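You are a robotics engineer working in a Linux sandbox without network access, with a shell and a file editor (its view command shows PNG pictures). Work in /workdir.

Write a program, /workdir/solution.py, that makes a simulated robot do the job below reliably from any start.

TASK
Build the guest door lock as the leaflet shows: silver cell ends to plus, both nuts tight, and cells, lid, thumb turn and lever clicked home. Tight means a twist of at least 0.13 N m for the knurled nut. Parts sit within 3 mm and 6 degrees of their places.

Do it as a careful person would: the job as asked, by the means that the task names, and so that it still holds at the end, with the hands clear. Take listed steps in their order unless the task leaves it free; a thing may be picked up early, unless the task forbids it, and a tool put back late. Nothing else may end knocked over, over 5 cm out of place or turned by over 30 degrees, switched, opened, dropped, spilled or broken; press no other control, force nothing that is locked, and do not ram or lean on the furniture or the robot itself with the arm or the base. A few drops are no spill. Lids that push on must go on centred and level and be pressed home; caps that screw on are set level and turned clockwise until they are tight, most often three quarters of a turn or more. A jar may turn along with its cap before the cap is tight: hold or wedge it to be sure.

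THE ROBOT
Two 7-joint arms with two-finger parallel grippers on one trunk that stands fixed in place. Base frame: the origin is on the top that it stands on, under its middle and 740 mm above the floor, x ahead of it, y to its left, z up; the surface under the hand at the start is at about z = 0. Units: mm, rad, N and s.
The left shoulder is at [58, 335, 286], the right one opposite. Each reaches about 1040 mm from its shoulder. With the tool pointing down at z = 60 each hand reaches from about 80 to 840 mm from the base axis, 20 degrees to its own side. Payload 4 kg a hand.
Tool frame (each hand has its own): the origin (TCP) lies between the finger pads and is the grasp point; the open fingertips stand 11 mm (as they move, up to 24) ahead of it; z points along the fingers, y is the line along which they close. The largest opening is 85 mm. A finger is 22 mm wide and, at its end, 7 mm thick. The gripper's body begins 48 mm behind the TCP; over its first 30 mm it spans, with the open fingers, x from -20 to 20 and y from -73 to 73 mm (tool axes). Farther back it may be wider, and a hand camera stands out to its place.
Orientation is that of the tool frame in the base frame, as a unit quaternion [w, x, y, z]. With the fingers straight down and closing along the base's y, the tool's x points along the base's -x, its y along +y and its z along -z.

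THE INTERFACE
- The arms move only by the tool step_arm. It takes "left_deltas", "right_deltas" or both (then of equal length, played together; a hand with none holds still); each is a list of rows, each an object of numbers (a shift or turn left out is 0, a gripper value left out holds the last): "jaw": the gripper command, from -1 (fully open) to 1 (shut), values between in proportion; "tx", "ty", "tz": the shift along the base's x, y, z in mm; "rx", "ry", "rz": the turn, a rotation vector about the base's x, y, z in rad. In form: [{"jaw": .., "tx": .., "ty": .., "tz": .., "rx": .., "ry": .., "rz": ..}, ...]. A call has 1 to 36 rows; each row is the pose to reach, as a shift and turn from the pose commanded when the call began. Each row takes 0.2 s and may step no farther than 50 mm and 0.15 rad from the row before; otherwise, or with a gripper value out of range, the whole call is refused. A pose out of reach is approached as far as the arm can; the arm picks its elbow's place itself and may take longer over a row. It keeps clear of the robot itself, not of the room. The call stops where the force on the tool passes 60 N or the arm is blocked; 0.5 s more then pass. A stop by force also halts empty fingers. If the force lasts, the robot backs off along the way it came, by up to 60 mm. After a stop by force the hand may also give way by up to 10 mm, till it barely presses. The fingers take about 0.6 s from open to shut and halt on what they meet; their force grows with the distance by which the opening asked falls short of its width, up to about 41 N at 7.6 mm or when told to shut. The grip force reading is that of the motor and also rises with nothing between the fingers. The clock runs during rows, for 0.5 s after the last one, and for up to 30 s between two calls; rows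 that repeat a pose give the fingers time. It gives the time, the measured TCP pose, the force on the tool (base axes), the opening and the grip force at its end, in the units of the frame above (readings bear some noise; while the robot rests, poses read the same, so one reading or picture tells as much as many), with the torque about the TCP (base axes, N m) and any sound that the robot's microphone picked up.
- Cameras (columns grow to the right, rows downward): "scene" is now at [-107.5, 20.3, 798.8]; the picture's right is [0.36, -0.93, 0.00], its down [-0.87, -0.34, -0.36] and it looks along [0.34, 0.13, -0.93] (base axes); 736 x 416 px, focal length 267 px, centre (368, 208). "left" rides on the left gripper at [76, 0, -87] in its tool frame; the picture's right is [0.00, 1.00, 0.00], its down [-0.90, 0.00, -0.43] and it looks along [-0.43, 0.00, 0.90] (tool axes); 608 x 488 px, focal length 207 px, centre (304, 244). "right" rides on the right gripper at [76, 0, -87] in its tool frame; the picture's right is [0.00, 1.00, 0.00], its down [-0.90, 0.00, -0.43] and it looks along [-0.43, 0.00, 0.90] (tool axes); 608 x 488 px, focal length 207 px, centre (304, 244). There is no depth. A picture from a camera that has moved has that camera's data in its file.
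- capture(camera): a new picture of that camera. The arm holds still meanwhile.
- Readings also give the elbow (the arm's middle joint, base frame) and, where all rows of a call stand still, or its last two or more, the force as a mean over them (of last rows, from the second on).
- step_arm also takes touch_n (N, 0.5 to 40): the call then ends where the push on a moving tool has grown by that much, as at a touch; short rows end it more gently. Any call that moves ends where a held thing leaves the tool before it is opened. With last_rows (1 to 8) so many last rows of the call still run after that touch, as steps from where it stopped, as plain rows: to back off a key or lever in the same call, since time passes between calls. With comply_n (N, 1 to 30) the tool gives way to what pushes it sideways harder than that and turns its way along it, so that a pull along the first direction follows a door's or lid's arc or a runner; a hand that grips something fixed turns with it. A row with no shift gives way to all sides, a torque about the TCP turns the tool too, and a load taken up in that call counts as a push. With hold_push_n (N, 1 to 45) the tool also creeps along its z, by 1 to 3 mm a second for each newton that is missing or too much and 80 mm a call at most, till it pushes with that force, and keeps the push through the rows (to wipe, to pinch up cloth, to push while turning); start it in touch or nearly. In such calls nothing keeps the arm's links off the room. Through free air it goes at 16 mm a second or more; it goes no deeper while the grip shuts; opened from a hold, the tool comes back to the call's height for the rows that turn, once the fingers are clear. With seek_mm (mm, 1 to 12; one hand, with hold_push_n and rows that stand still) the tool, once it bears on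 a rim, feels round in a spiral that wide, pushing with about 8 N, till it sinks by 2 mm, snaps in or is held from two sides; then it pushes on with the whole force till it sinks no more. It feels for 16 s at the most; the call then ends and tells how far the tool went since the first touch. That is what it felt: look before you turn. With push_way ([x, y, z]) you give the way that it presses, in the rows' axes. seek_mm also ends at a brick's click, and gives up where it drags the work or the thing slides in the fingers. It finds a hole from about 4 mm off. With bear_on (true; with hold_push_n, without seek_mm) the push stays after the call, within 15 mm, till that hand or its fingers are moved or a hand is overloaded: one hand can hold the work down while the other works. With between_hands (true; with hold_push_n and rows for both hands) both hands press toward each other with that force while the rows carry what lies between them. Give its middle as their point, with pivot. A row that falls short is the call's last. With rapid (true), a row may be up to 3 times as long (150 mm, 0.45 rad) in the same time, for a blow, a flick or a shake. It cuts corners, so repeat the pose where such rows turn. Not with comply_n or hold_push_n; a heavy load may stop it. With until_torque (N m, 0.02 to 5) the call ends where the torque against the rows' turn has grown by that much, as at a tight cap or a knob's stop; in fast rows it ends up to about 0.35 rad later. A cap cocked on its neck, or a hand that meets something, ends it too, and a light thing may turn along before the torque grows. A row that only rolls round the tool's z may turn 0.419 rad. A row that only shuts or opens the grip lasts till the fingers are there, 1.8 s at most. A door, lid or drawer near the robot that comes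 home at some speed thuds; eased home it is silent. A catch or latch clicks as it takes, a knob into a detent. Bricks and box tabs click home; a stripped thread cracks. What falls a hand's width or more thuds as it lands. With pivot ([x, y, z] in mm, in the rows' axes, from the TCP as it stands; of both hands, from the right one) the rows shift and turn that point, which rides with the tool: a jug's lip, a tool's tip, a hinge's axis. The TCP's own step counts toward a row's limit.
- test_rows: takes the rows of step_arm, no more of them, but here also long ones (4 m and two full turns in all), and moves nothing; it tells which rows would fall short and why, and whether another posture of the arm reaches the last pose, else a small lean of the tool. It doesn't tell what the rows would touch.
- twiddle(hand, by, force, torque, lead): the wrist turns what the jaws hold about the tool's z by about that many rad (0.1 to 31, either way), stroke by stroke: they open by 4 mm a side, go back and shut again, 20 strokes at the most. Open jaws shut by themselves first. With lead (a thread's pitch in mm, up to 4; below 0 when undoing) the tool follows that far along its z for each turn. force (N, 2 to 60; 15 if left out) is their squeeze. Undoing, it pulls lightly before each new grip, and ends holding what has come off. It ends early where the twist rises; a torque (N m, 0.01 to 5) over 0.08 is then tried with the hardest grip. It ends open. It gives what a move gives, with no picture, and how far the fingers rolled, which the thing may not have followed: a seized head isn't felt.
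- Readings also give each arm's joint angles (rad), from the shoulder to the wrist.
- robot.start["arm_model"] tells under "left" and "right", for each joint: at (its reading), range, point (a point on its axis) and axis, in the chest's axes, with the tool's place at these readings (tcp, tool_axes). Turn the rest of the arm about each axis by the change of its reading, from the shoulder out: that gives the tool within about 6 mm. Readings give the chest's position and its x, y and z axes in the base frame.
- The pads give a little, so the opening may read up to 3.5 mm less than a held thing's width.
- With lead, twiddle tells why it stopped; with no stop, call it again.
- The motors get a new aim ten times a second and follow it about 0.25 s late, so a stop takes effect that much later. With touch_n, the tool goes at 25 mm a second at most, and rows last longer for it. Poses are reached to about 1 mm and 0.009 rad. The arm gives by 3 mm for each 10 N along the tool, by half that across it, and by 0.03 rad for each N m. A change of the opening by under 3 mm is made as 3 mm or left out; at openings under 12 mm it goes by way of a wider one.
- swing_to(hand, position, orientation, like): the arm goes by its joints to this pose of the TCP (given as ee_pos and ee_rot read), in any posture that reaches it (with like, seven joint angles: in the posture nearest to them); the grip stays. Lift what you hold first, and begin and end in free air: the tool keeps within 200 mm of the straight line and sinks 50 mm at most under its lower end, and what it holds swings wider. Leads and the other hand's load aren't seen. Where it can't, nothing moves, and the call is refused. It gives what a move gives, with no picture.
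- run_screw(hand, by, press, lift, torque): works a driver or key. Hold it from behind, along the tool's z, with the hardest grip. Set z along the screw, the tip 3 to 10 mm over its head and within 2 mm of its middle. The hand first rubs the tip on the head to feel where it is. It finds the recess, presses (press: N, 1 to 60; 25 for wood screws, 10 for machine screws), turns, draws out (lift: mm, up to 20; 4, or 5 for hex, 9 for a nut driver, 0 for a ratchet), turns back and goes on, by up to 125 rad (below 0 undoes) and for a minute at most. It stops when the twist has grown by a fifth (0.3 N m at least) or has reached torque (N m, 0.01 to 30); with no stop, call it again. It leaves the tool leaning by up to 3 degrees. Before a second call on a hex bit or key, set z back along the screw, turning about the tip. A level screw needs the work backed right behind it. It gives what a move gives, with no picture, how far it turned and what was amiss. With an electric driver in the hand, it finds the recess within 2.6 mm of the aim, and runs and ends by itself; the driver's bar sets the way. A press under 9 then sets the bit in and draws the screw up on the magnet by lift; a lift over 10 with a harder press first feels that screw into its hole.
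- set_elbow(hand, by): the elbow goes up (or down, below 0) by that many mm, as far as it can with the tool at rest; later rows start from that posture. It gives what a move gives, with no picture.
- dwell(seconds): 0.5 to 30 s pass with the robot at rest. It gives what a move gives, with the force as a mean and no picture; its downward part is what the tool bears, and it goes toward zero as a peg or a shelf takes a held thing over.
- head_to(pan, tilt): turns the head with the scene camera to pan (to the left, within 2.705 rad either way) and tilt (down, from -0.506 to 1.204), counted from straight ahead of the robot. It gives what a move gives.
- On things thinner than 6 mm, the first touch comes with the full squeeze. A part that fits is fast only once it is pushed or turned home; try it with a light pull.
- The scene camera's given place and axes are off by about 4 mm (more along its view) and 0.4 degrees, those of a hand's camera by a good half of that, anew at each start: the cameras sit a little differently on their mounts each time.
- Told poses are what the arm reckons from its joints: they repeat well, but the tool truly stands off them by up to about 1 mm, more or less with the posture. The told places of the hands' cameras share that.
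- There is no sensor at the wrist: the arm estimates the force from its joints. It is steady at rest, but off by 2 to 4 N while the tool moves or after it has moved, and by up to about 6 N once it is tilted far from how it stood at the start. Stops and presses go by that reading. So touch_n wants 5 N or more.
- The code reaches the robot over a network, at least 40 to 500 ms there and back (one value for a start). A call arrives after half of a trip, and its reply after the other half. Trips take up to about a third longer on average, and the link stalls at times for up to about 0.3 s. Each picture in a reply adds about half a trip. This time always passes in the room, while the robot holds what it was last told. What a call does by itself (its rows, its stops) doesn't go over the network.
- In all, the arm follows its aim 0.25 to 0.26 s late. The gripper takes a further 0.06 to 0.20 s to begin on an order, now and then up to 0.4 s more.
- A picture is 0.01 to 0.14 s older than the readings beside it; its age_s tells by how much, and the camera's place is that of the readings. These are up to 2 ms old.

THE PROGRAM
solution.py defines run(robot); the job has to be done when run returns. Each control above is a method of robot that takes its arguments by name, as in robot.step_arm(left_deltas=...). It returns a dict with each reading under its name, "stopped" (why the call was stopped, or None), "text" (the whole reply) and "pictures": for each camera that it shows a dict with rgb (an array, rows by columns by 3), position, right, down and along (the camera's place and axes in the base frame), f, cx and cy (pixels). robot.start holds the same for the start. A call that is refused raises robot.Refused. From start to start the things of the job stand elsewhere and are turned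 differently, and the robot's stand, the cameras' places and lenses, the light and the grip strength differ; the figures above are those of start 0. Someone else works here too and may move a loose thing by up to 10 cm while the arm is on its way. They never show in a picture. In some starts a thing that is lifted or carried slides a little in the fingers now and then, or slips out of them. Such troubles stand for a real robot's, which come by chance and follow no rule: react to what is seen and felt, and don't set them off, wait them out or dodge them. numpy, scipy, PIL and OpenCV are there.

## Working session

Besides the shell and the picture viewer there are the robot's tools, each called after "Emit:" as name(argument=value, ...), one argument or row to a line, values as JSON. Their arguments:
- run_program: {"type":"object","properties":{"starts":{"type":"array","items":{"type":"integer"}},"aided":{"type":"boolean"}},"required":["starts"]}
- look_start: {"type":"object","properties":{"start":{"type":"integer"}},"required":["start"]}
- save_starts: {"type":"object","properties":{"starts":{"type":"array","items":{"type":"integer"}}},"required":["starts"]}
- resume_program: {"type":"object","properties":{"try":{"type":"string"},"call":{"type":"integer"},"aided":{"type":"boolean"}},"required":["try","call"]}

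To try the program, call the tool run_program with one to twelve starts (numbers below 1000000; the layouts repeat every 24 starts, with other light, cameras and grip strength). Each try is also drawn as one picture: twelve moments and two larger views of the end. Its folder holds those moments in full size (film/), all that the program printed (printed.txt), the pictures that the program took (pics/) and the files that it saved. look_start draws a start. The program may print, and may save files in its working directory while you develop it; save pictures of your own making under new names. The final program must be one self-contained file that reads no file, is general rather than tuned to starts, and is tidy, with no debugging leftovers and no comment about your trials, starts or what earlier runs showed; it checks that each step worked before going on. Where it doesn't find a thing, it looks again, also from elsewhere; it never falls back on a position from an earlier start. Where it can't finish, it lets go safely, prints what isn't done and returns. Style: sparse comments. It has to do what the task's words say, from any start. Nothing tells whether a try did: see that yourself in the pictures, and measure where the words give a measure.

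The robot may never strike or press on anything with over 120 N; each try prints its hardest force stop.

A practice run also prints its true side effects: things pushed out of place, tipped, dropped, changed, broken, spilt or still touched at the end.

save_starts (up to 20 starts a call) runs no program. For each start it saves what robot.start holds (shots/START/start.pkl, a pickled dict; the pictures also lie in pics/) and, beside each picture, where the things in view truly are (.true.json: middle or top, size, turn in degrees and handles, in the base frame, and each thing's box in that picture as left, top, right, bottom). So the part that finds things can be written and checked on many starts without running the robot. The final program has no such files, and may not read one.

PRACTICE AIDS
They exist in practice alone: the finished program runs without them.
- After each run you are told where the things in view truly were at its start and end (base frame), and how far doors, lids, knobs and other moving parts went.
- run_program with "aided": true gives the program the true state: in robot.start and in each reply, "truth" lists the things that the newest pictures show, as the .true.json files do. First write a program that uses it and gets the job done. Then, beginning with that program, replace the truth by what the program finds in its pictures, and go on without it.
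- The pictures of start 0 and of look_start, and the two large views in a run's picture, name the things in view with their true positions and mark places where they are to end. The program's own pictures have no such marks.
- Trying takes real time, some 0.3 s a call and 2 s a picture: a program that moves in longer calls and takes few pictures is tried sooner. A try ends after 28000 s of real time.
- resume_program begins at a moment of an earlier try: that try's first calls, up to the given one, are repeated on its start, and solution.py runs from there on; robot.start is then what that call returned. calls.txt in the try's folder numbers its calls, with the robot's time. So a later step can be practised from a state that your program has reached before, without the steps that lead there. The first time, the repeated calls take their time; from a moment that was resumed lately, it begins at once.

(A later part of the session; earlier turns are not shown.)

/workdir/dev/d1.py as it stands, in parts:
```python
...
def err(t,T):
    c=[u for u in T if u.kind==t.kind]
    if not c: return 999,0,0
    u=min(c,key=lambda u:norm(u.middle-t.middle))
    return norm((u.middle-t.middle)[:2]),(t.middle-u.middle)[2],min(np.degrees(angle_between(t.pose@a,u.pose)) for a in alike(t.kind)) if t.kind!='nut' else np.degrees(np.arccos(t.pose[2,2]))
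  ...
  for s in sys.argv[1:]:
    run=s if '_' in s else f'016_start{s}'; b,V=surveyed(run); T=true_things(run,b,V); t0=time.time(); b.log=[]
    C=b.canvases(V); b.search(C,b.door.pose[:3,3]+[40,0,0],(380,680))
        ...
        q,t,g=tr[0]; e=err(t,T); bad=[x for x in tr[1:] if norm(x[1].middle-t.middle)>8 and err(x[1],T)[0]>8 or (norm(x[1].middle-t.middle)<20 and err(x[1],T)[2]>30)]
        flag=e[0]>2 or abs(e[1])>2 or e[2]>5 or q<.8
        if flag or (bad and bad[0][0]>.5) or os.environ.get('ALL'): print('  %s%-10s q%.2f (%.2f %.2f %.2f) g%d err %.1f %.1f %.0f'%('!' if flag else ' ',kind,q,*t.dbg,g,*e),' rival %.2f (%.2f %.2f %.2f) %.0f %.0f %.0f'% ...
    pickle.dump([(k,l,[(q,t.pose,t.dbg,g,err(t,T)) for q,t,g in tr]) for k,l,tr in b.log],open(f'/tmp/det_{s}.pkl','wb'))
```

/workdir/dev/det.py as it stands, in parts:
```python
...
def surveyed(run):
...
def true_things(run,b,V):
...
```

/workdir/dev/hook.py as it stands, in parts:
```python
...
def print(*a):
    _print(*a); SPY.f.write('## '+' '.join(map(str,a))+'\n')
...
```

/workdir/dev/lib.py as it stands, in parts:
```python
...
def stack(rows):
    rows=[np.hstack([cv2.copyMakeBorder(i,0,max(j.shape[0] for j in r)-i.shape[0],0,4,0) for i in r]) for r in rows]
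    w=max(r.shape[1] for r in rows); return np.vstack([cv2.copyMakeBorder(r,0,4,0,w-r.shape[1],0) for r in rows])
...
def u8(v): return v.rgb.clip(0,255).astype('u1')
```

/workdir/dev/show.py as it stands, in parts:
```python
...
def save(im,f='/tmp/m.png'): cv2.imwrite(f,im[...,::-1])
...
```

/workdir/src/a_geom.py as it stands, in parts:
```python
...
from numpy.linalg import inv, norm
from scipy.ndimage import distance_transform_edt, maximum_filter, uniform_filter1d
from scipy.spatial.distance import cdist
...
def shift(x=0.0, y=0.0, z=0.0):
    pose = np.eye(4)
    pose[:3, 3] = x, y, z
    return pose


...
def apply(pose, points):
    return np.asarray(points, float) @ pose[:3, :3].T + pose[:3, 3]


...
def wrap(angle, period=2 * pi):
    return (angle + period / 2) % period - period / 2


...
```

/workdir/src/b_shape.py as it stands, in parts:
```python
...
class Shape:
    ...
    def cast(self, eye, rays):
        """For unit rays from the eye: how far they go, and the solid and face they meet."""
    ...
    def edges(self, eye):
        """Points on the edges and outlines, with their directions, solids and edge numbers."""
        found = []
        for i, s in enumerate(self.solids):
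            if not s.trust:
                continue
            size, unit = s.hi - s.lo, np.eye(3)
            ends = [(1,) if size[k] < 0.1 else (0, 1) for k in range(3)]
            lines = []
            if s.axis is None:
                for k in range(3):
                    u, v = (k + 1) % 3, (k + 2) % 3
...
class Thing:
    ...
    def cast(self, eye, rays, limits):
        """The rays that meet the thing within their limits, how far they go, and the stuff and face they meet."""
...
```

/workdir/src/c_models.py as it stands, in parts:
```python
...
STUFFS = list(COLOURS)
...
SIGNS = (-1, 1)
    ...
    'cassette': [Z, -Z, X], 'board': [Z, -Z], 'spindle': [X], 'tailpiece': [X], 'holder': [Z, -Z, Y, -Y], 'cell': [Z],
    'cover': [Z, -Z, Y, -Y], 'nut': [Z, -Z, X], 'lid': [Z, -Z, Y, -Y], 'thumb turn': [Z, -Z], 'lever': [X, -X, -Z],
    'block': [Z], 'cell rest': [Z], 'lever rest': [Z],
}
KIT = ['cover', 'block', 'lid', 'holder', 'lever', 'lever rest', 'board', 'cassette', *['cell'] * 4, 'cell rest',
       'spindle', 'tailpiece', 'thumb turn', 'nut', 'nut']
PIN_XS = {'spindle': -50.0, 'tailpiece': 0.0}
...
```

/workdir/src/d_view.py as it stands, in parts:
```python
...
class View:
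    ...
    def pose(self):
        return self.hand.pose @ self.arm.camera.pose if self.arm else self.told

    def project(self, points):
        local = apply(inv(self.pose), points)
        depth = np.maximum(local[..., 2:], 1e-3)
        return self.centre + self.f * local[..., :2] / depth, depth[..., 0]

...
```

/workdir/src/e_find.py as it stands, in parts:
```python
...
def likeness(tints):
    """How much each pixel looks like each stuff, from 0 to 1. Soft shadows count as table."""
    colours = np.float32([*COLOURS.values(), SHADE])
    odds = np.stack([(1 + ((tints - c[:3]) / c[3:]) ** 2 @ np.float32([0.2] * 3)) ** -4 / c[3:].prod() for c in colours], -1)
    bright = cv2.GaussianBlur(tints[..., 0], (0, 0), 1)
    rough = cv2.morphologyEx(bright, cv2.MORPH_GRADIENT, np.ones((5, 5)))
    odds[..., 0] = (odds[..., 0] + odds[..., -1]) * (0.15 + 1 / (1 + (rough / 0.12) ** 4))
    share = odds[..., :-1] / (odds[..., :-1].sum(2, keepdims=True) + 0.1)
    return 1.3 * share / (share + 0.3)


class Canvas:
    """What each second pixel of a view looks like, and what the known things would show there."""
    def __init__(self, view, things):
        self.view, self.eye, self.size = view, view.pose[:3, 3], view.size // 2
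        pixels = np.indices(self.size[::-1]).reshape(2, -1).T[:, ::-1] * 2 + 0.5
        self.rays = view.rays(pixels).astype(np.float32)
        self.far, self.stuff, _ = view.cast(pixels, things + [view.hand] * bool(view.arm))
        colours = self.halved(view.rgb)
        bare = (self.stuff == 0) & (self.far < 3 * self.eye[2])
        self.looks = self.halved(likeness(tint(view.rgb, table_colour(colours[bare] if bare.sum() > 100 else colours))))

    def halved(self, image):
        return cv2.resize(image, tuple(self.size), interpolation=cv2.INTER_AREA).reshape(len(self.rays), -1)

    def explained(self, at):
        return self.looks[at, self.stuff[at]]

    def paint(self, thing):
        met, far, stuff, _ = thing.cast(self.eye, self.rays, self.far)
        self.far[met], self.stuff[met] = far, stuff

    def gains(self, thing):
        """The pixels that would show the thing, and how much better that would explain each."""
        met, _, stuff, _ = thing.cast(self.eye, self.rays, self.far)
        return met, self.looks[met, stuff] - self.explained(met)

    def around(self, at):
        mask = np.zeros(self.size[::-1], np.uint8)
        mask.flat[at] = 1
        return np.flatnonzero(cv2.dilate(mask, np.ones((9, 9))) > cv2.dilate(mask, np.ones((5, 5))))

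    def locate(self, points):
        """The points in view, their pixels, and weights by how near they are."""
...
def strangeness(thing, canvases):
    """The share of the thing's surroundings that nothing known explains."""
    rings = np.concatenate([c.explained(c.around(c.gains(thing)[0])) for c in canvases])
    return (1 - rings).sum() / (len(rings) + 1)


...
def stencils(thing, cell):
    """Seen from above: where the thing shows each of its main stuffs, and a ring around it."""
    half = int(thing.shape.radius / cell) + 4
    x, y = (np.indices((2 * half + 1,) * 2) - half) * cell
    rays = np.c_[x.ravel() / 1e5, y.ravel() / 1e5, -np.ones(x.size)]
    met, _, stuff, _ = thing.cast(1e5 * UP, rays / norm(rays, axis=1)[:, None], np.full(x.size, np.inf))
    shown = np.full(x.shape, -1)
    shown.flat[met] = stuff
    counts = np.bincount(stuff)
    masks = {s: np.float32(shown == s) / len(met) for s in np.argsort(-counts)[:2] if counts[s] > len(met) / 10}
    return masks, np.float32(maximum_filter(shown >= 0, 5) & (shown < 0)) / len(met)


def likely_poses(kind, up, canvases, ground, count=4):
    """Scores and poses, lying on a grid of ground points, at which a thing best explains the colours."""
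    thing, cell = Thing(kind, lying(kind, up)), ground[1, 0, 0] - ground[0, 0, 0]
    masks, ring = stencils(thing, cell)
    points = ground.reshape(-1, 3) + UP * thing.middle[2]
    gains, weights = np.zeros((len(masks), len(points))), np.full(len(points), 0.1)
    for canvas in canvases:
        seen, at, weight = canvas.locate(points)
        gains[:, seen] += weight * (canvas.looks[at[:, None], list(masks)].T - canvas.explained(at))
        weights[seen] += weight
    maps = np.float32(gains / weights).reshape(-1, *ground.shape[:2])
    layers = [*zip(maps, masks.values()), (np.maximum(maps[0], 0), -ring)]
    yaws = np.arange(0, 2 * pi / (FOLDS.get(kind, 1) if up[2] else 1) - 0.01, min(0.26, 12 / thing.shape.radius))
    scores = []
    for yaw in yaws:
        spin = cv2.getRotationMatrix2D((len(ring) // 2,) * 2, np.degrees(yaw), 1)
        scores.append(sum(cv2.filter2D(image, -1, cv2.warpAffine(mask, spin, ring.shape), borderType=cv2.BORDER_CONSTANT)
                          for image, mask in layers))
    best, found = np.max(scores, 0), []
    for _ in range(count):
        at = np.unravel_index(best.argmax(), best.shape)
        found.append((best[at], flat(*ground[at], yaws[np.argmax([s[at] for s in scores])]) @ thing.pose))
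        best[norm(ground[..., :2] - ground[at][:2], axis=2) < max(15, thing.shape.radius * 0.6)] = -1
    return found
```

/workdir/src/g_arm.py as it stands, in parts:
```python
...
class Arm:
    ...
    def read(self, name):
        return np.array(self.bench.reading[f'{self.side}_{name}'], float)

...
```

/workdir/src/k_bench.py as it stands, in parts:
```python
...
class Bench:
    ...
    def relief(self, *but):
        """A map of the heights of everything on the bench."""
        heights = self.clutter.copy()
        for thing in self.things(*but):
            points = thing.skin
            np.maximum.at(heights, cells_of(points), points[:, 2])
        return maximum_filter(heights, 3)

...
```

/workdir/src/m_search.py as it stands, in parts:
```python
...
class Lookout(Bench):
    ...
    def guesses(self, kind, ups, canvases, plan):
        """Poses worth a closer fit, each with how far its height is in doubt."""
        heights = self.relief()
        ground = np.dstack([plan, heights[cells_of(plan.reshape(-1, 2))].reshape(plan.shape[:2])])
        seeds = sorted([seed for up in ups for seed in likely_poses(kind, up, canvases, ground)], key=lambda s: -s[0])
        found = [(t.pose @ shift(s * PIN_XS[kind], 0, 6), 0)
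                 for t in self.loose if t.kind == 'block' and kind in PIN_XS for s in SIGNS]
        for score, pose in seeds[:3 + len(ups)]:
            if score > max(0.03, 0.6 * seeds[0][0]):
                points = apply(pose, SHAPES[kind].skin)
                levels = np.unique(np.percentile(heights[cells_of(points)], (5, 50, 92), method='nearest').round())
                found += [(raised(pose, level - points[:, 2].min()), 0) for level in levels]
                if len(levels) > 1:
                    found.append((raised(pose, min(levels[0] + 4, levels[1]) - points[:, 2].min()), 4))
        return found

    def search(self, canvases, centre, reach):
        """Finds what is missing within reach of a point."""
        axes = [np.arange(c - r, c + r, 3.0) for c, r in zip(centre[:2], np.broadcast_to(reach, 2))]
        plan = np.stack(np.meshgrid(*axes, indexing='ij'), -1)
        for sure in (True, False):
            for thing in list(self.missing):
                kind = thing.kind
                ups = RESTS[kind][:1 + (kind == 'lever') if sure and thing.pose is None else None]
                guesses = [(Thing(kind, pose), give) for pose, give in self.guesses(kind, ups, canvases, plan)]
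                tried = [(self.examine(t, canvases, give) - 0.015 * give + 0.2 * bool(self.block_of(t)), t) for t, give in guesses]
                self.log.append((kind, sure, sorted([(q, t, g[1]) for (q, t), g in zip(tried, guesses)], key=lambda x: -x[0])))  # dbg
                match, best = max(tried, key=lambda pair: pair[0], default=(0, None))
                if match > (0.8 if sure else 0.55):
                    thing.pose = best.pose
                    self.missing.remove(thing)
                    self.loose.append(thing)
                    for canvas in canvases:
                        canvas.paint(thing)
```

```bash
cd /workdir; python3 - <<'EOF'
s=open('src/m_search.py').read()
s=s.replace("        heights = self.relief()\n        ground = np.dstack([plan, heights[","        heights = minimum_filter(self.relief(), 3)\n        ground = np.dstack([plan, minimum_filter(heights, 3)[")
s=s.replace("(0.8 if sure else 0.55)","(0.9 if sure else 0.6) - 0.35 * (kind in ('nut', 'spindle')) - 0.15 * (kind == 'cassette')")
open('src/m_search.py','w').write(s)
s=open('src/a_geom.py').read()
s=s.replace("maximum_filter, uniform","maximum_filter, minimum_filter, uniform")
open('src/a_geom.py','w').write(s)
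s=open('dev/d1.py').read()
s=s.replace("or q<.8","or q<.9-.35*(kind in('nut','spindle'))-.15*(kind=='cassette')").replace("e[0]>2 or","e[0]>2+3*(kind=='cell rest') or").replace("bad[0][0]>.5","bad[0][0]>q-.25")
s=s.replace("    pickle.dump([(k,l","    pickle.dump([(t.kind,t.pose) for t in b.loose],open(f'/tmp/found_{s}.pkl','wb'))\n    pickle.dump([(k,l")
open('dev/d1.py','w').write(s)
EOF
cd dev; export OMP_NUM_THREADS=1 OPENBLAS_NUM_THREADS=1; python3 d1.py 24 25 26 27 28 29 > /tmp/o1 & python3 /workdir/dev/d1.py 30 31 32 33 34 35 > /tmp/o2; wait; cat /tmp/o1 /tmp/o2
```

```text
== 24 22s missing []
  !cell       q1.03 (0.62 0.52 0.11) g0 err 1.8 0.5 7 
  !spindle    q0.70 (0.32 0.62 0.18) g4 err 337.2 -33.1 91  rival 0.64 (0.32 0.55 0.18) 358 -36 91
  !nut        q0.31 (0.17 0.37 0.17) g4 err 7.0 2.8 11  rival 0.25 (0.03 0.30 0.09) 458 0 0
  !nut        q0.34 (0.16 0.36 0.18) g0 err 8.1 -0.0 180  rival 0.32 (0.17 0.38 0.17) 6 2 171
== 25 22s missing ['nut', 'nut']
  !lever      q1.41 (0.90 0.55 0.04) g0 err 3.5 4.6 4 
   spindle    q0.69 (-0.06 0.61 0.07) g0 err 1.2 -0.3 0  rival 0.65 (0.27 0.43 0.06) 220 -37 96
  !tailpiece  q0.87 (0.31 0.57 0.21) g0 err 1.2 -0.4 0  rival 0.28 (0.10 0.39 0.22) 137 -31 98
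  !nut        q-0.38 (0.16 0.37 0.91) g0 err 411.1 -0.1 0 
  !nut        q-0.38 (0.16 0.37 0.91) g0 err 411.1 -0.1 0 
  !tailpiece  q0.87 (0.31 0.57 0.21) g0 err 1.2 -0.4 0  rival 0.28 (0.10 0.39 0.22) 137 -31 98
  !nut        q-0.36 (0.17 0.39 0.92) g0 err 408.6 1.9 90  rival -0.39 (0.16 0.36 0.91) 410 -0 180
  !nut        q-0.36 (0.17 0.39 0.92) g0 err 408.6 1.9 90  rival -0.39 (0.16 0.36 0.91) 410 -0 180
== 26 21s missing ['cassette']
  !lever      q1.35 (0.82 0.60 0.07) g0 err 3.2 3.6 4 
  !cassette   q-0.37 (0.13 0.24 0.74) g0 err 569.6 -0.1 40  rival -0.41 (0.11 0.31 0.83) 745 0 26
  !spindle    q0.88 (0.48 0.45 0.05) g0 err 187.5 -37.0 91  rival 0.84 (0.46 0.44 0.06) 166 -37 91
  !cassette   q0.05 (0.32 0.29 0.56) g0 err 523.3 0.1 180  rival -0.10 (0.24 0.38 0.72) 799 0 180
== 27 20s missing ['nut']
  !lever      q1.12 (0.89 0.54 0.31) g0 err 0.7 -5.9 178 
  !lever rest q1.26 (0.79 0.55 0.09) g0 err 2.1 0.2 0  rival 1.23 (0.82 0.44 0.03) 734 -0 107
  !spindle    q0.82 (0.40 0.47 0.05) g0 err 165.2 -37.0 90  rival 0.75 (0.38 0.41 0.05) 181 -37 90
  !nut        q0.17 (0.09 0.20 0.12) g0 err 869.4 0.1 0  rival -0.37 (0.21 0.37 0.95) 324 0 0
  !nut        q-0.40 (0.17 0.37 0.94) g0 err 317.5 2.1 90 
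== 28 20s missing []
  !lever      q0.97 (0.85 0.55 0.43) g0 err 0.5 -5.6 178 
  !lever rest q1.09 (0.81 0.42 0.14) g0 err 2.1 1.2 2  rival 0.98 (0.66 0.39 0.07) 752 0 86
  !cell       q0.47 (0.51 0.31 0.34) g0 err 4.3 -8.8 1 
  !spindle    q0.63 (0.29 0.54 0.15) g4 err 289.5 -33.2 89  rival 0.60 (0.30 0.52 0.16) 332 -36 89
== 29 19s missing []
  !lever      q1.23 (0.83 0.60 0.20) g0 err 1.3 3.9 1 
  !cell       q1.22 (0.76 0.59 0.13) g0 err 2.0 0.6 3  rival 0.55 (0.59 0.46 0.50) 12 -8 3
  !cell       q0.55 (0.59 0.46 0.50) g0 err 12.3 -8.2 3  rival 0.42 (0.80 0.25 0.62) 181 -0 0
  !spindle    q0.51 (0.24 0.43 0.16) g0 err 137.4 -37.0 96  rival 0.39 (0.17 0.49 0.21) 498 -20 80
  !nut        q0.29 (0.14 0.56 0.40) g0 err 1.0 0.0 0 
  !spindle    q0.55 (0.28 0.49 0.16) g4 err 474.9 -30.6 87  rival 0.39 (0.17 0.49 0.21) 498 -20 80
  !nut        q0.40 (0.14 0.66 0.40) g0 err 5.4 2.1 90  rival 0.39 (0.14 0.65 0.40) 3 0 180
== 30 29s missing []
  !lever      q0.79 (0.73 0.34 0.28) g0 err 6.1 -4.3 7 
  !lever rest q0.87 (0.78 0.37 0.28) g0 err 0.9 0.1 1  rival 0.70 (0.62 0.24 0.16) 563 1 90
  !spindle    q0.39 (0.12 0.50 0.16) g4 err 445.1 -34.3 92  rival 0.35 (0.22 0.35 0.16) 423 -37 87
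  !nut        q0.27 (0.01 0.45 0.12) g4 err 819.0 2.9 13  rival 0.04 (-0.12 0.27 0.11) 818 12 0
  !lever      q0.79 (0.73 0.34 0.28) g0 err 6.1 -4.3 7  rival -0.10 (0.22 0.23 0.55) 10 6 93
  !spindle    q0.39 (0.12 0.50 0.16) g4 err 445.1 -34.3 92  rival 0.35 (0.22 0.35 0.16) 423 -37 87
  !nut        q0.41 (0.01 0.43 0.02) g0 err 3.5 2.1 90  rival 0.27 (0.01 0.45 0.12) 819 3 13
== 31 24s missing ['nut']
  !lever      q1.45 (0.91 0.62 0.07) g0 err 1.5 2.0 3 
  !spindle    q0.46 (0.24 0.52 0.24) g4 err 284.2 -38.8 89  rival 0.44 (0.26 0.47 0.23) 321 -35 90
  !nut        q0.20 (0.03 0.65 0.48) g0 err 2.7 -0.0 0  rival -0.08 (0.30 0.12 0.49) 150 0 0
  !spindle    q0.46 (0.24 0.52 0.24) g4 err 284.2 -38.8 89  rival 0.44 (0.26 0.47 0.23) 321 -35 90
  !nut        q0.13 (0.51 0.11 0.49) g0 err 446.3 2.1 90  rival -0.00 (0.38 0.12 0.50) 151 0 180
== 32 20s missing ['nut']
  !lever      q1.17 (0.73 0.47 0.03) g0 err 2.0 2.3 4 
  !spindle    q0.66 (0.31 0.46 0.11) g0 err 101.4 -36.9 90  rival 0.57 (0.17 0.47 0.07) 88 -37 90
  !thumb turn q1.16 (0.65 0.54 0.03) g0 err 0.3 0.1 5 
  !nut        q0.00 (0.00 0.00 0.00) g0 err 122.4 0.0 0  rival -0.04 (0.26 0.22 0.52) 135 0 0
  !nut        q0.11 (-0.05 0.28 0.12) g0 err 6.9 2.1 90  rival 0.00 (0.00 0.00 0.00) 114 2 90
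== 33 19s missing []
   spindle    q0.75 (-0.02 0.76 0.19) g0 err 1.5 -0.1 0  rival 0.61 (0.26 0.39 0.04) 165 -37 90
== 34 23s missing []
  !lever      q0.78 (0.83 0.37 0.42) g0 err 3.0 -5.9 8 
   lever rest q0.98 (0.72 0.48 0.21) g0 err 0.1 -0.2 0  rival 0.86 (0.66 0.23 0.03) 675 1 105
  !spindle    q0.73 (0.45 0.34 0.06) g0 err 131.1 -37.0 90  rival 0.69 (0.35 0.39 0.05) 175 -37 90
  !lever      q0.88 (0.66 0.38 0.16) g0 err 2.7 -6.1 8  rival 0.45 (0.36 0.25 0.15) 20 4 92
== 35 18s missing []
  !lever      q1.25 (0.81 0.56 0.12) g0 err 0.3 2.6 3 
  !cell       q0.65 (0.92 0.38 0.65) g0 err 704.1 0.1 22  rival 0.64 (0.78 0.56 0.70) 11 -9 0
  !nut        q0.06 (-0.06 0.37 0.24) g0 err 879.4 9.0 0 
  !nut        q0.51 (0.01 0.53 0.02) g0 err 2.5 2.0 90  rival 0.07 (0.39 0.17 0.49) 1074 2 90
```

```bash
cd /workdir/dev; ./p <<'EOF'
from det import *
PAL=np.array([(200,200,200),(120,40,30),(200,130,60),(255,230,0),(0,255,255),(0,0,0),(90,60,110),(0,200,0),(0,0,255),(255,0,0),(255,255,255)])
rows=[]
for s in (24,25,27,30,31,32,35):
    run=f'016_start{s}'; b,V=surveyed(run); T=true_things(run,b,V); C=[Canvas(v,[b.door,b.body]+[t for t in T if t.kind!='nut']) for v in V]
    r1=[];r2=[]
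    for t in [t for t in T if t.kind=='nut']:
        cs=sorted(C,key=lambda k:-len(k.gains(t)[0]))[:4]; print(s,t.middle,[(len(k.gains(t)[0]),round(float(k.gains(t)[1].sum()))) for k in cs])
        for k in cs:
            u,v=k.view.project(t.middle)[0]; 
            r1.append(cv2.resize(cv2.getRectSubPix(u8(k.view),(44,44),(u,v)),(96,96),interpolation=0))
            L=k.looks/k.looks.sum(1,keepdims=True).clip(.3); e=(L@PAL).reshape(244,304,3).clip(0,255).astype('u1')
            r1.append(cv2.resize(cv2.getRectSubPix(e,(22,22),(u/2,v/2)),(96,96),interpolation=0))
    rows+=[r1]
save(stack(rows))
EOF
```

```text
24 [ 274.   -149.      6.65] [(101, 21), (2, 0), (0, 0), (0, 0)]
24 [ 596.47 -234.46    6.59] [(92, 12), (74, 28), (29, -2), (25, -5)]
25 [ 132.97 -298.69    6.7 ] [(57, 9), (47, 13), (29, 3), (27, 4)]
25 [ 356.9  -539.72    6.79] [(45, -1), (37, 3), (29, 1), (24, 3)]
27 [ 429.81 -552.53    6.57] [(32, 7), (29, -1), (22, 1), (0, 0)]
27 [ 167.88 -490.79    6.72] [(71, 10), (71, 9), (59, 10), (34, 8)]
30 [ 553.21 -569.54    6.46] [(78, 8), (73, 3), (53, 22), (47, 2)]
30 [ 392.99 -729.94    6.61] [(52, 3), (30, 3), (23, 3), (0, 0)]
31 [ 559.   -538.      6.65] [(20, 1), (2, 0), (0, 0), (0, 0)]
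31 [  23.76 -140.3     6.63] [(177, 6), (156, 7), (80, 5), (79, 11)]
32 [  36.76 -424.67    6.65] [(104, 18), (67, 6), (49, 4), (46, 5)]
32 [ 402.14 -451.1     6.66] [(185, 64), (56, 19), (56, 10), (55, 13)]
35 [ 427.87 -721.81    6.65] [(34, -3), (34, 3), (31, -1), (22, 5)]
35 [ 260.73 -752.84    6.67] [(35, 1), (29, 9), (23, 0), (13, 1)]
```

View /tmp/m.png

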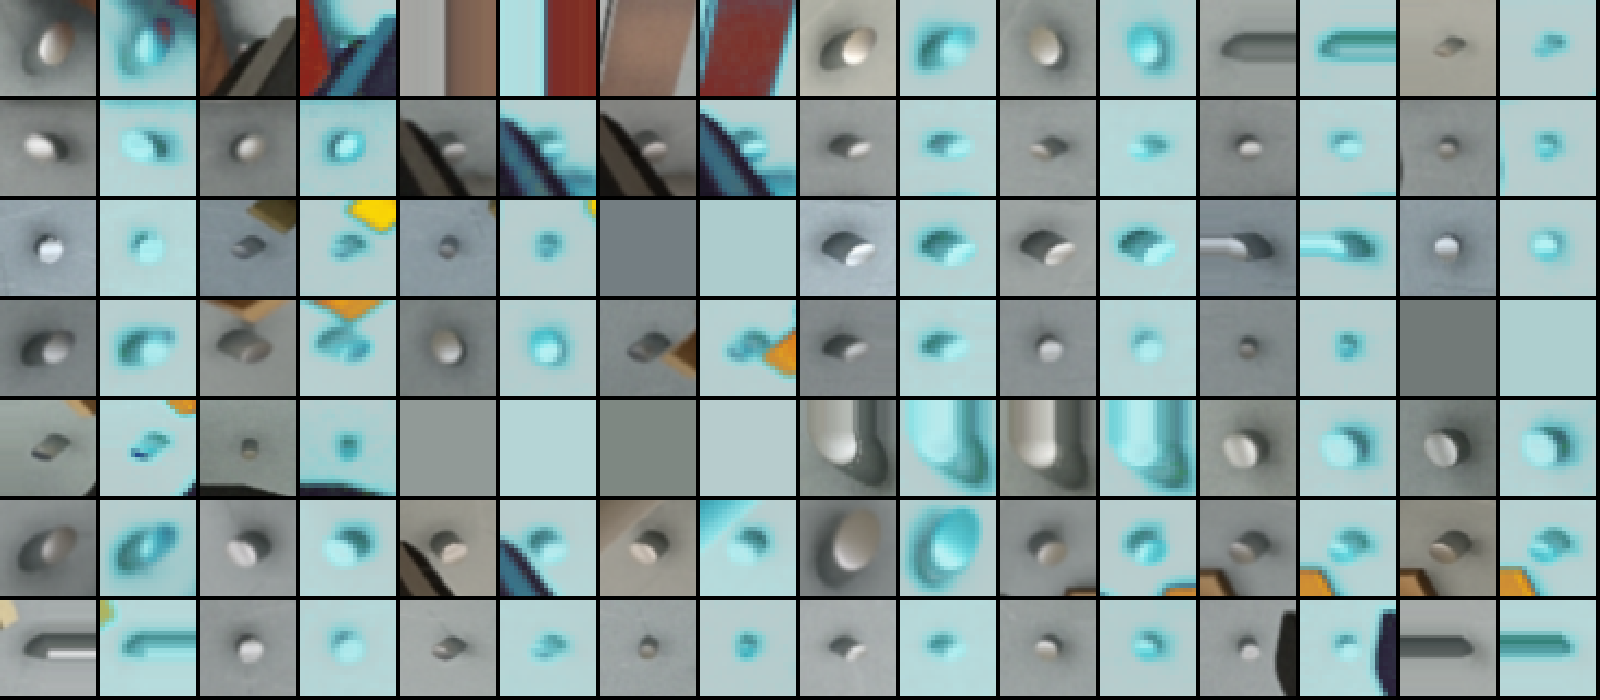

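```bash
cd /workdir; python3 - <<'EOF'
s=open('src/e_find.py').read()
s=s.replace("(0.15 + 1 / (1 + (rough / 0.12) ** 4))","(0.005 + 1 / (1 + (rough / 0.09) ** 6))")
s=s.replace("""colours[bare] if bare.sum() > 100 else colours))))
""","""colours[bare] if bare.sum() > 100 else colours))))
        self.paint()
""")
a=s.index("    def explained(self, at):"); b=s.index("    def gains(self, thing):")
s=s[:a]+'''    def paint(self, *things):
        for thing in things:
            met, far, stuff, _ = thing.cast(self.eye, self.rays, self.far)
            self.far[met], self.stuff[met] = far, stuff
        edges = cv2.morphologyEx(np.uint8(self.stuff).reshape(self.size[::-1]), cv2.MORPH_GRADIENT, np.ones((5, 5)))
        self.explained = self.looks[np.arange(len(self.stuff)), self.stuff]
        self.explained = np.maximum(self.explained, (edges.ravel() > 0) * self.looks[:, STUFFS.index('steel')])

'''+s[b:]
s=s.replace("self.explained(met)","self.explained[met]").replace("c.explained(c.around(c.gains(thing)[0]))","c.explained[c.around(c.gains(thing)[0])]")
s=s.replace("""    gains, weights = np.zeros((len(masks), len(points))), np.full(len(points), 0.1)
    for canvas in canvases:
        seen, at, weight = canvas.locate(points)
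        gains[:, seen] += weight * (canvas.looks[at[:, None], list(masks)].T - canvas.explained(at))
        weights[seen] += weight
    maps = np.float32(gains / weights).reshape(-1, *ground.shape[:2])
    layers = [*zip(maps, masks.values()), (np.maximum(maps[0], 0), -ring)]
""","""    gains, weights = np.zeros((len(masks) + 1, len(points))), np.full(len(points), 0.1)
    for canvas in canvases:
        seen, at, weight = canvas.locate(points)
        gains[:, seen] += weight * (np.c_[canvas.looks[at[:, None], list(masks)], np.ones(len(at))].T - canvas.explained[at])
        weights[seen] += weight
    layers = list(zip(np.float32(gains / weights).reshape(-1, *ground.shape[:2]), [*masks.values(), -ring]))
""")
s=s.replace("""    return masks, np.float32(maximum_filter(shown >= 0, 5) & (shown < 0)) / len(met)""","""    ring = np.float32(maximum_filter(shown >= 0, 9) & ~maximum_filter(shown >= 0, 5))
    return masks, 0.7 * ring / ring.sum()""").replace("int(thing.shape.radius / cell) + 4","int(thing.shape.radius / cell) + 5")
open('src/e_find.py','w').write(s)
s=open('src/c_models.py').read()
s=s.replace("""KIT = ['cover', 'block', 'lid', 'holder', 'lever', 'lever rest', 'board', 'cassette', *['cell'] * 4, 'cell rest',
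       'spindle', 'tailpiece', 'thumb turn', 'nut', 'nut']""","""KIT = ['cover', 'block', 'spindle', 'tailpiece', 'lid', 'holder', 'cell rest', 'lever rest', 'lever', 'board',
       'cassette', *['cell'] * 4, 'thumb turn', 'nut', 'nut']""")
s=s.replace("'lever': [X, -X, -Z]","'lever': [X + Y / 37, Y / 37 - X, -Z]")
open('src/c_models.py','w').write(s)
s=open('src/m_search.py').read()
s=s.replace("""        heights = minimum_filter(self.relief(), 3)
""","""        if kind in PIN_XS and not ups:
            return [(t.pose @ shift(s * PIN_XS[kind], 0, 6), 0) for t in self.loose if t.kind == 'block' for s in SIGNS]
        heights = minimum_filter(self.relief(), 3)
""").replace("""        found = [(t.pose @ shift(s * PIN_XS[kind], 0, 6), 0)
                 for t in self.loose if t.kind == 'block' and kind in PIN_XS for s in SIGNS]
""","        found = []\n")
s=s.replace("[:1 + (kind == 'lever') if sure and thing.pose is None else None]","[:1 + (kind == 'lever') - (kind in PIN_XS) if sure and thing.pose is None else None]")
s=s.replace("(0.9 if sure else 0.6) - 0.35 * (kind in ('nut', 'spindle')) - 0.15 * (kind == 'cassette')","(0.9 if sure else 0.6) - 0.2 * (kind in ('nut', 'spindle', 'cassette'))")
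open('src/m_search.py','w').write(s)
s=open('dev/d1.py').read()
s=s.replace("q<.9-.35*(kind in('nut','spindle'))-.15*(kind=='cassette')","q<.9")
s=s.replace("    u=min(c,key","    if t.kind=='lever':\n        u=[u for u in TR if u['name']=='door lever'][0]; d=apply(t.pose,[0,51,23])-u['centre']; return norm(d[:2]),d[2],abs(np.degrees(wrap(np.arctan2(t.pose[1,1],t.pose[0,1])-np.radians(u['yaw']),pi/2)))\n    u=min(c,key").replace("b.log=[]","b.log=[]; TR=b.truth")
open('dev/d1.py','w').write(s)
EOF
cd dev; export OMP_NUM_THREADS=1 OPENBLAS_NUM_THREADS=1; python3 d1.py 24 25 26 27 28 29 > /tmp/o1 & python3 /workdir/dev/d1.py 30 31 32 33 34 35 > /tmp/o2; wait; cat /tmp/o1 /tmp/o2
```

```text
== 24 20s missing []
  !spindle    q0.58 (-0.12 0.73 0.22) g0 err 1.0 -0.5 0  rival -0.52 (-0.66 0.06 0.12) 101 -1 0
  !cell rest  q1.34 (0.87 0.60 0.13) g0 err 701.8 -0.7 90 
  !lever rest q1.09 (0.77 0.34 0.02) g0 err 699.4 1.0 90 
  !lever      q1.14 (0.74 0.61 0.21) g0 err 0.9 2.8 0 
  !cell       q1.13 (0.75 0.52 0.14) g0 err 1.8 0.5 7  rival 0.51 (0.67 0.30 0.47) 887 0 133
  !nut        q0.30 (0.29 0.24 0.24) g0 err 8.2 0.0 0  rival 0.20 (0.22 0.26 0.28) 383 0 0
  !spindle    q0.64 (0.49 0.31 0.15) g0 err 356.5 -37.0 90  rival 0.63 (0.43 0.34 0.15) 381 -37 90
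  !nut        q0.61 (0.52 0.39 0.29) g0 err 1.2 -0.0 180  rival 0.54 (0.51 0.30 0.28) 2 2 90
== 25 18s missing ['cell']
  !spindle    q0.79 (0.04 0.61 0.05) g0 err 1.2 -0.4 0  rival -0.65 (-0.81 0.03 0.07) 101 -0 0
  !tailpiece  q0.88 (0.30 0.56 0.18) g0 err 1.2 -0.4 0 
   cell rest  q1.11 (0.82 0.38 0.09) g0 err 2.7 0.3 2  rival 1.02 (0.83 0.40 0.21) 750 -1 71
  !lever rest q0.98 (0.79 0.38 0.19) g0 err 7.4 -0.7 0 
  !lever      q1.24 (0.89 0.52 0.17) g0 err 3.1 2.8 2 
  !cassette   q0.83 (0.61 0.45 0.24) g0 err 0.2 0.5 0 
  !cell       q0.44 (0.67 0.29 0.51) g0 err 835.4 -0.1 70  rival 0.15 (0.67 0.17 0.70) 888 -0 163
  !nut        q0.82 (0.52 0.43 0.13) g0 err 1.2 0.0 0  rival 0.20 (0.28 0.15 0.23) 184 -0 0
  !tailpiece  q0.77 (0.45 0.57 0.19) g4 err 138.2 -31.2 93  rival 0.26 (0.09 0.32 0.15) 138 -31 94
  !cell       q0.44 (0.67 0.29 0.51) g0 err 835.4 -0.1 70  rival 0.15 (0.67 0.17 0.70) 888 -0 163
== 26 17s missing []
  !spindle    q0.69 (-0.10 0.74 0.14) g0 err 0.6 0.1 0  rival -0.79 (-0.73 0.05 0.31) 101 0 0
   cell rest  q1.50 (0.86 0.68 0.03) g0 err 2.4 0.0 1  rival 1.35 (0.89 0.68 0.22) 701 -0 90
  !lever      q1.09 (0.78 0.53 0.23) g0 err 0.9 2.9 1 
  !spindle    q0.61 (0.39 0.36 0.14) g0 err 360.8 -37.0 91  rival 0.60 (0.39 0.35 0.14) 382 -37 91
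== 27 21s missing ['lid']
  !spindle    q0.78 (-0.01 0.68 0.09) g0 err 1.3 -0.1 0  rival -0.80 (-0.80 0.05 0.26) 101 -0 0
  !lid        q0.59 (0.32 0.31 0.04) g0 err 239.5 0.5 9  rival 0.26 (0.33 0.30 0.37) 21 1 0
  !lever rest q0.89 (0.71 0.48 0.30) g0 err 1.7 0.2 0 
  !lever      q0.99 (0.89 0.57 0.46) g0 err 1.2 -3.7 19 
  !lid        q0.26 (0.33 0.30 0.37) g0 err 21.1 1.0 180  rival -0.37 (0.02 0.09 0.48) 363 15 95
== 28 19s missing ['spindle']
  !spindle    q0.60 (-0.07 0.52 0.04) g0 err 1.1 -0.2 0  rival -0.69 (-0.88 0.03 0.05) 99 -0 0
   cell rest  q1.06 (0.75 0.45 0.13) g0 err 0.6 -0.7 0  rival 0.89 (0.81 0.40 0.32) 750 0 86
  !nut        q0.83 (0.34 0.57 0.09) g0 err 0.4 0.1 0  rival 0.30 (0.20 0.33 0.24) 252 0 0
  !spindle    q0.26 (0.03 0.64 0.40) g0 err 304.4 -37.0 90  rival 0.18 (0.00 0.58 0.40) 328 -37 90
== 29 20s missing ['cell']
  !spindle    q0.64 (0.12 0.51 0.19) g0 err 1.7 -0.4 0  rival -0.70 (-0.87 0.05 0.07) 101 -0 0
  !cell rest  q1.33 (0.93 0.51 0.12) g0 err 676.7 0.1 60 
  !lever rest q0.88 (0.75 0.39 0.26) g0 err 675.4 0.3 60 
  !lever      q1.09 (0.84 0.56 0.30) g0 err 1.3 2.5 1 
  !cell       q1.22 (0.81 0.59 0.18) g0 err 2.0 0.6 3  rival 0.45 (0.63 0.34 0.52) 1092 -8 158
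  !cell       q0.50 (0.68 0.30 0.48) g0 err 1042.2 -8.3 38  rival 0.45 (0.63 0.34 0.52) 1092 -8 158
  !nut        q0.32 (0.24 0.38 0.29) g0 err 16.6 0.0 0  rival 0.26 (0.30 0.21 0.18) 165 3 10
  !spindle    q0.47 (0.43 0.25 0.21) g0 err 353.6 -37.0 90  rival 0.46 (0.41 0.23 0.19) 397 -37 90
  !lever rest q0.88 (0.75 0.39 0.26) g0 err 675.4 0.3 60 
  !cell       q0.50 (0.68 0.30 0.48) g0 err 1042.2 -8.3 38  rival 0.45 (0.63 0.34 0.52) 1092 -8 158
  !nut        q0.49 (0.18 0.69 0.38) g0 err 5.7 2.1 90  rival 0.45 (0.18 0.65 0.38) 3 0 180
== 30 23s missing []
  !spindle    q-0.03 (-0.51 0.45 0.17) g0 err 0.4 -0.5 0  rival -0.75 (-0.78 0.06 0.22) 100 -1 0
  !lid        q0.96 (0.66 0.47 0.17) g0 err 3.8 1.1 0  rival 0.27 (0.10 0.23 0.05) 571 1 43
  !lever rest q0.58 (0.72 0.26 0.39) g0 err 6.7 0.8 2  rival 0.25 (0.47 0.19 0.40) 33 1 0
  !lever      q0.68 (0.76 0.34 0.41) g0 err 4.7 -1.6 7 
  !cell       q0.63 (0.67 0.35 0.39) g0 err 830.3 -0.1 109  rival 0.11 (0.60 0.13 0.62) 861 -0 114
  !spindle    q0.63 (0.43 0.36 0.16) g0 err 392.6 -37.0 90  rival 0.52 (0.38 0.28 0.14) 436 -37 90
  !lever rest q0.66 (0.75 0.29 0.38) g0 err 6.6 0.3 0  rival 0.25 (0.47 0.19 0.40) 33 1 0
  !lever      q0.82 (0.72 0.33 0.23) g0 err 4.7 -1.6 7  rival 0.09 (0.24 0.24 0.38) 9 5 10
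  !cell       q0.63 (0.67 0.35 0.39) g0 err 830.3 -0.1 109  rival 0.11 (0.60 0.13 0.62) 861 -0 114
== 31 21s missing ['nut']
  !spindle    q-0.04 (-0.51 0.40 0.14) g0 err 0.7 0.4 0  rival -0.57 (-0.73 0.08 0.13) 101 0 0
  !cell rest  q1.24 (0.92 0.50 0.18) g0 err 700.4 0.2 90 
  !lever rest q0.85 (0.69 0.31 0.15) g0 err 701.7 0.1 90 
  !lever      q1.35 (0.90 0.57 0.12) g0 err 3.6 2.9 3 
  !cell       q1.04 (0.80 0.39 0.15) g0 err 1.8 0.1 7  rival 0.50 (0.68 0.26 0.44) 894 0 79
  !nut        q0.18 (0.27 0.11 0.20) g0 err 529.5 0.0 0  rival 0.08 (0.16 0.28 0.37) 598 0 0
  !spindle    q0.53 (0.41 0.30 0.18) g0 err 199.4 -37.0 92  rival 0.11 (0.12 0.27 0.21) 204 -32 89
  !lever rest q0.70 (0.57 0.23 0.10) g0 err 697.9 0.4 85 
  !nut        q0.29 (0.25 0.35 0.30) g0 err 600.2 2.1 90  rival 0.24 (0.21 0.33 0.30) 605 0 180
== 32 19s missing []
  !spindle    q0.53 (0.06 0.53 0.26) g0 err 0.4 -0.6 1  rival -0.55 (-0.76 0.08 0.07) 100 -1 1
  !cell rest  q1.24 (0.92 0.49 0.17) g0 err 702.0 0.3 90 
  !lever rest q0.93 (0.78 0.29 0.15) g0 err 701.8 0.5 91 
  !lever      q0.71 (0.55 0.33 0.18) g0 err 9.6 2.9 1 
  !thumb turn q1.15 (0.67 0.55 0.07) g0 err 0.2 0.1 6  rival 0.71 (0.77 0.38 0.44) 271 0 77
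  !spindle    q0.65 (0.37 0.53 0.19) g4 err 321.3 -36.6 89  rival 0.60 (0.30 0.54 0.18) 294 -35 87
  !lever      q0.71 (0.55 0.33 0.18) g0 err 9.6 2.9 1 
== 33 16s missing []
  !spindle    q0.82 (0.05 0.76 0.19) g0 err 1.5 -0.1 0  rival -0.44 (-0.63 0.09 0.10) 101 -0 0
   cell rest  q1.36 (0.86 0.53 0.02) g0 err 3.6 0.7 0  rival 1.25 (0.84 0.58 0.17) 702 0 90
  !lever      q1.37 (0.91 0.66 0.20) g0 err 0.6 2.4 2 
== 34 21s missing []
  !spindle    q0.45 (-0.17 0.72 0.29) g0 err 1.0 -0.2 0  rival -0.48 (-0.67 0.11 0.12) 101 -0 0
  !lever      q0.75 (0.66 0.36 0.27) g0 err 2.6 -3.0 10 
  !spindle    q0.75 (0.44 0.58 0.21) g4 err 337.2 -37.3 91  rival 0.50 (0.42 0.34 0.20) 292 -35 91
  !lever      q0.75 (0.66 0.36 0.27) g0 err 2.6 -3.0 10 
== 35 16s missing ['cell']
  !spindle    q0.83 (0.03 0.68 0.08) g0 err 1.0 -0.2 0  rival -0.70 (-0.77 0.05 0.18) 101 -0 0
  !cell rest  q1.34 (0.89 0.62 0.17) g0 err 680.6 -0.1 77 
  !lever rest q0.61 (0.48 0.26 0.13) g0 err 673.5 0.6 78 
  !lever      q1.05 (0.78 0.53 0.26) g0 err 2.0 2.9 2 
  !cell       q0.50 (0.67 0.32 0.49) g0 err 691.1 0.0 105  rival 0.15 (0.66 0.21 0.72) 753 0 158
  !lever rest q0.61 (0.48 0.26 0.13) g0 err 673.5 0.6 78 
  !cell       q0.50 (0.67 0.32 0.49) g0 err 691.1 0.0 105  rival 0.15 (0.66 0.21 0.72) 753 0 158
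```

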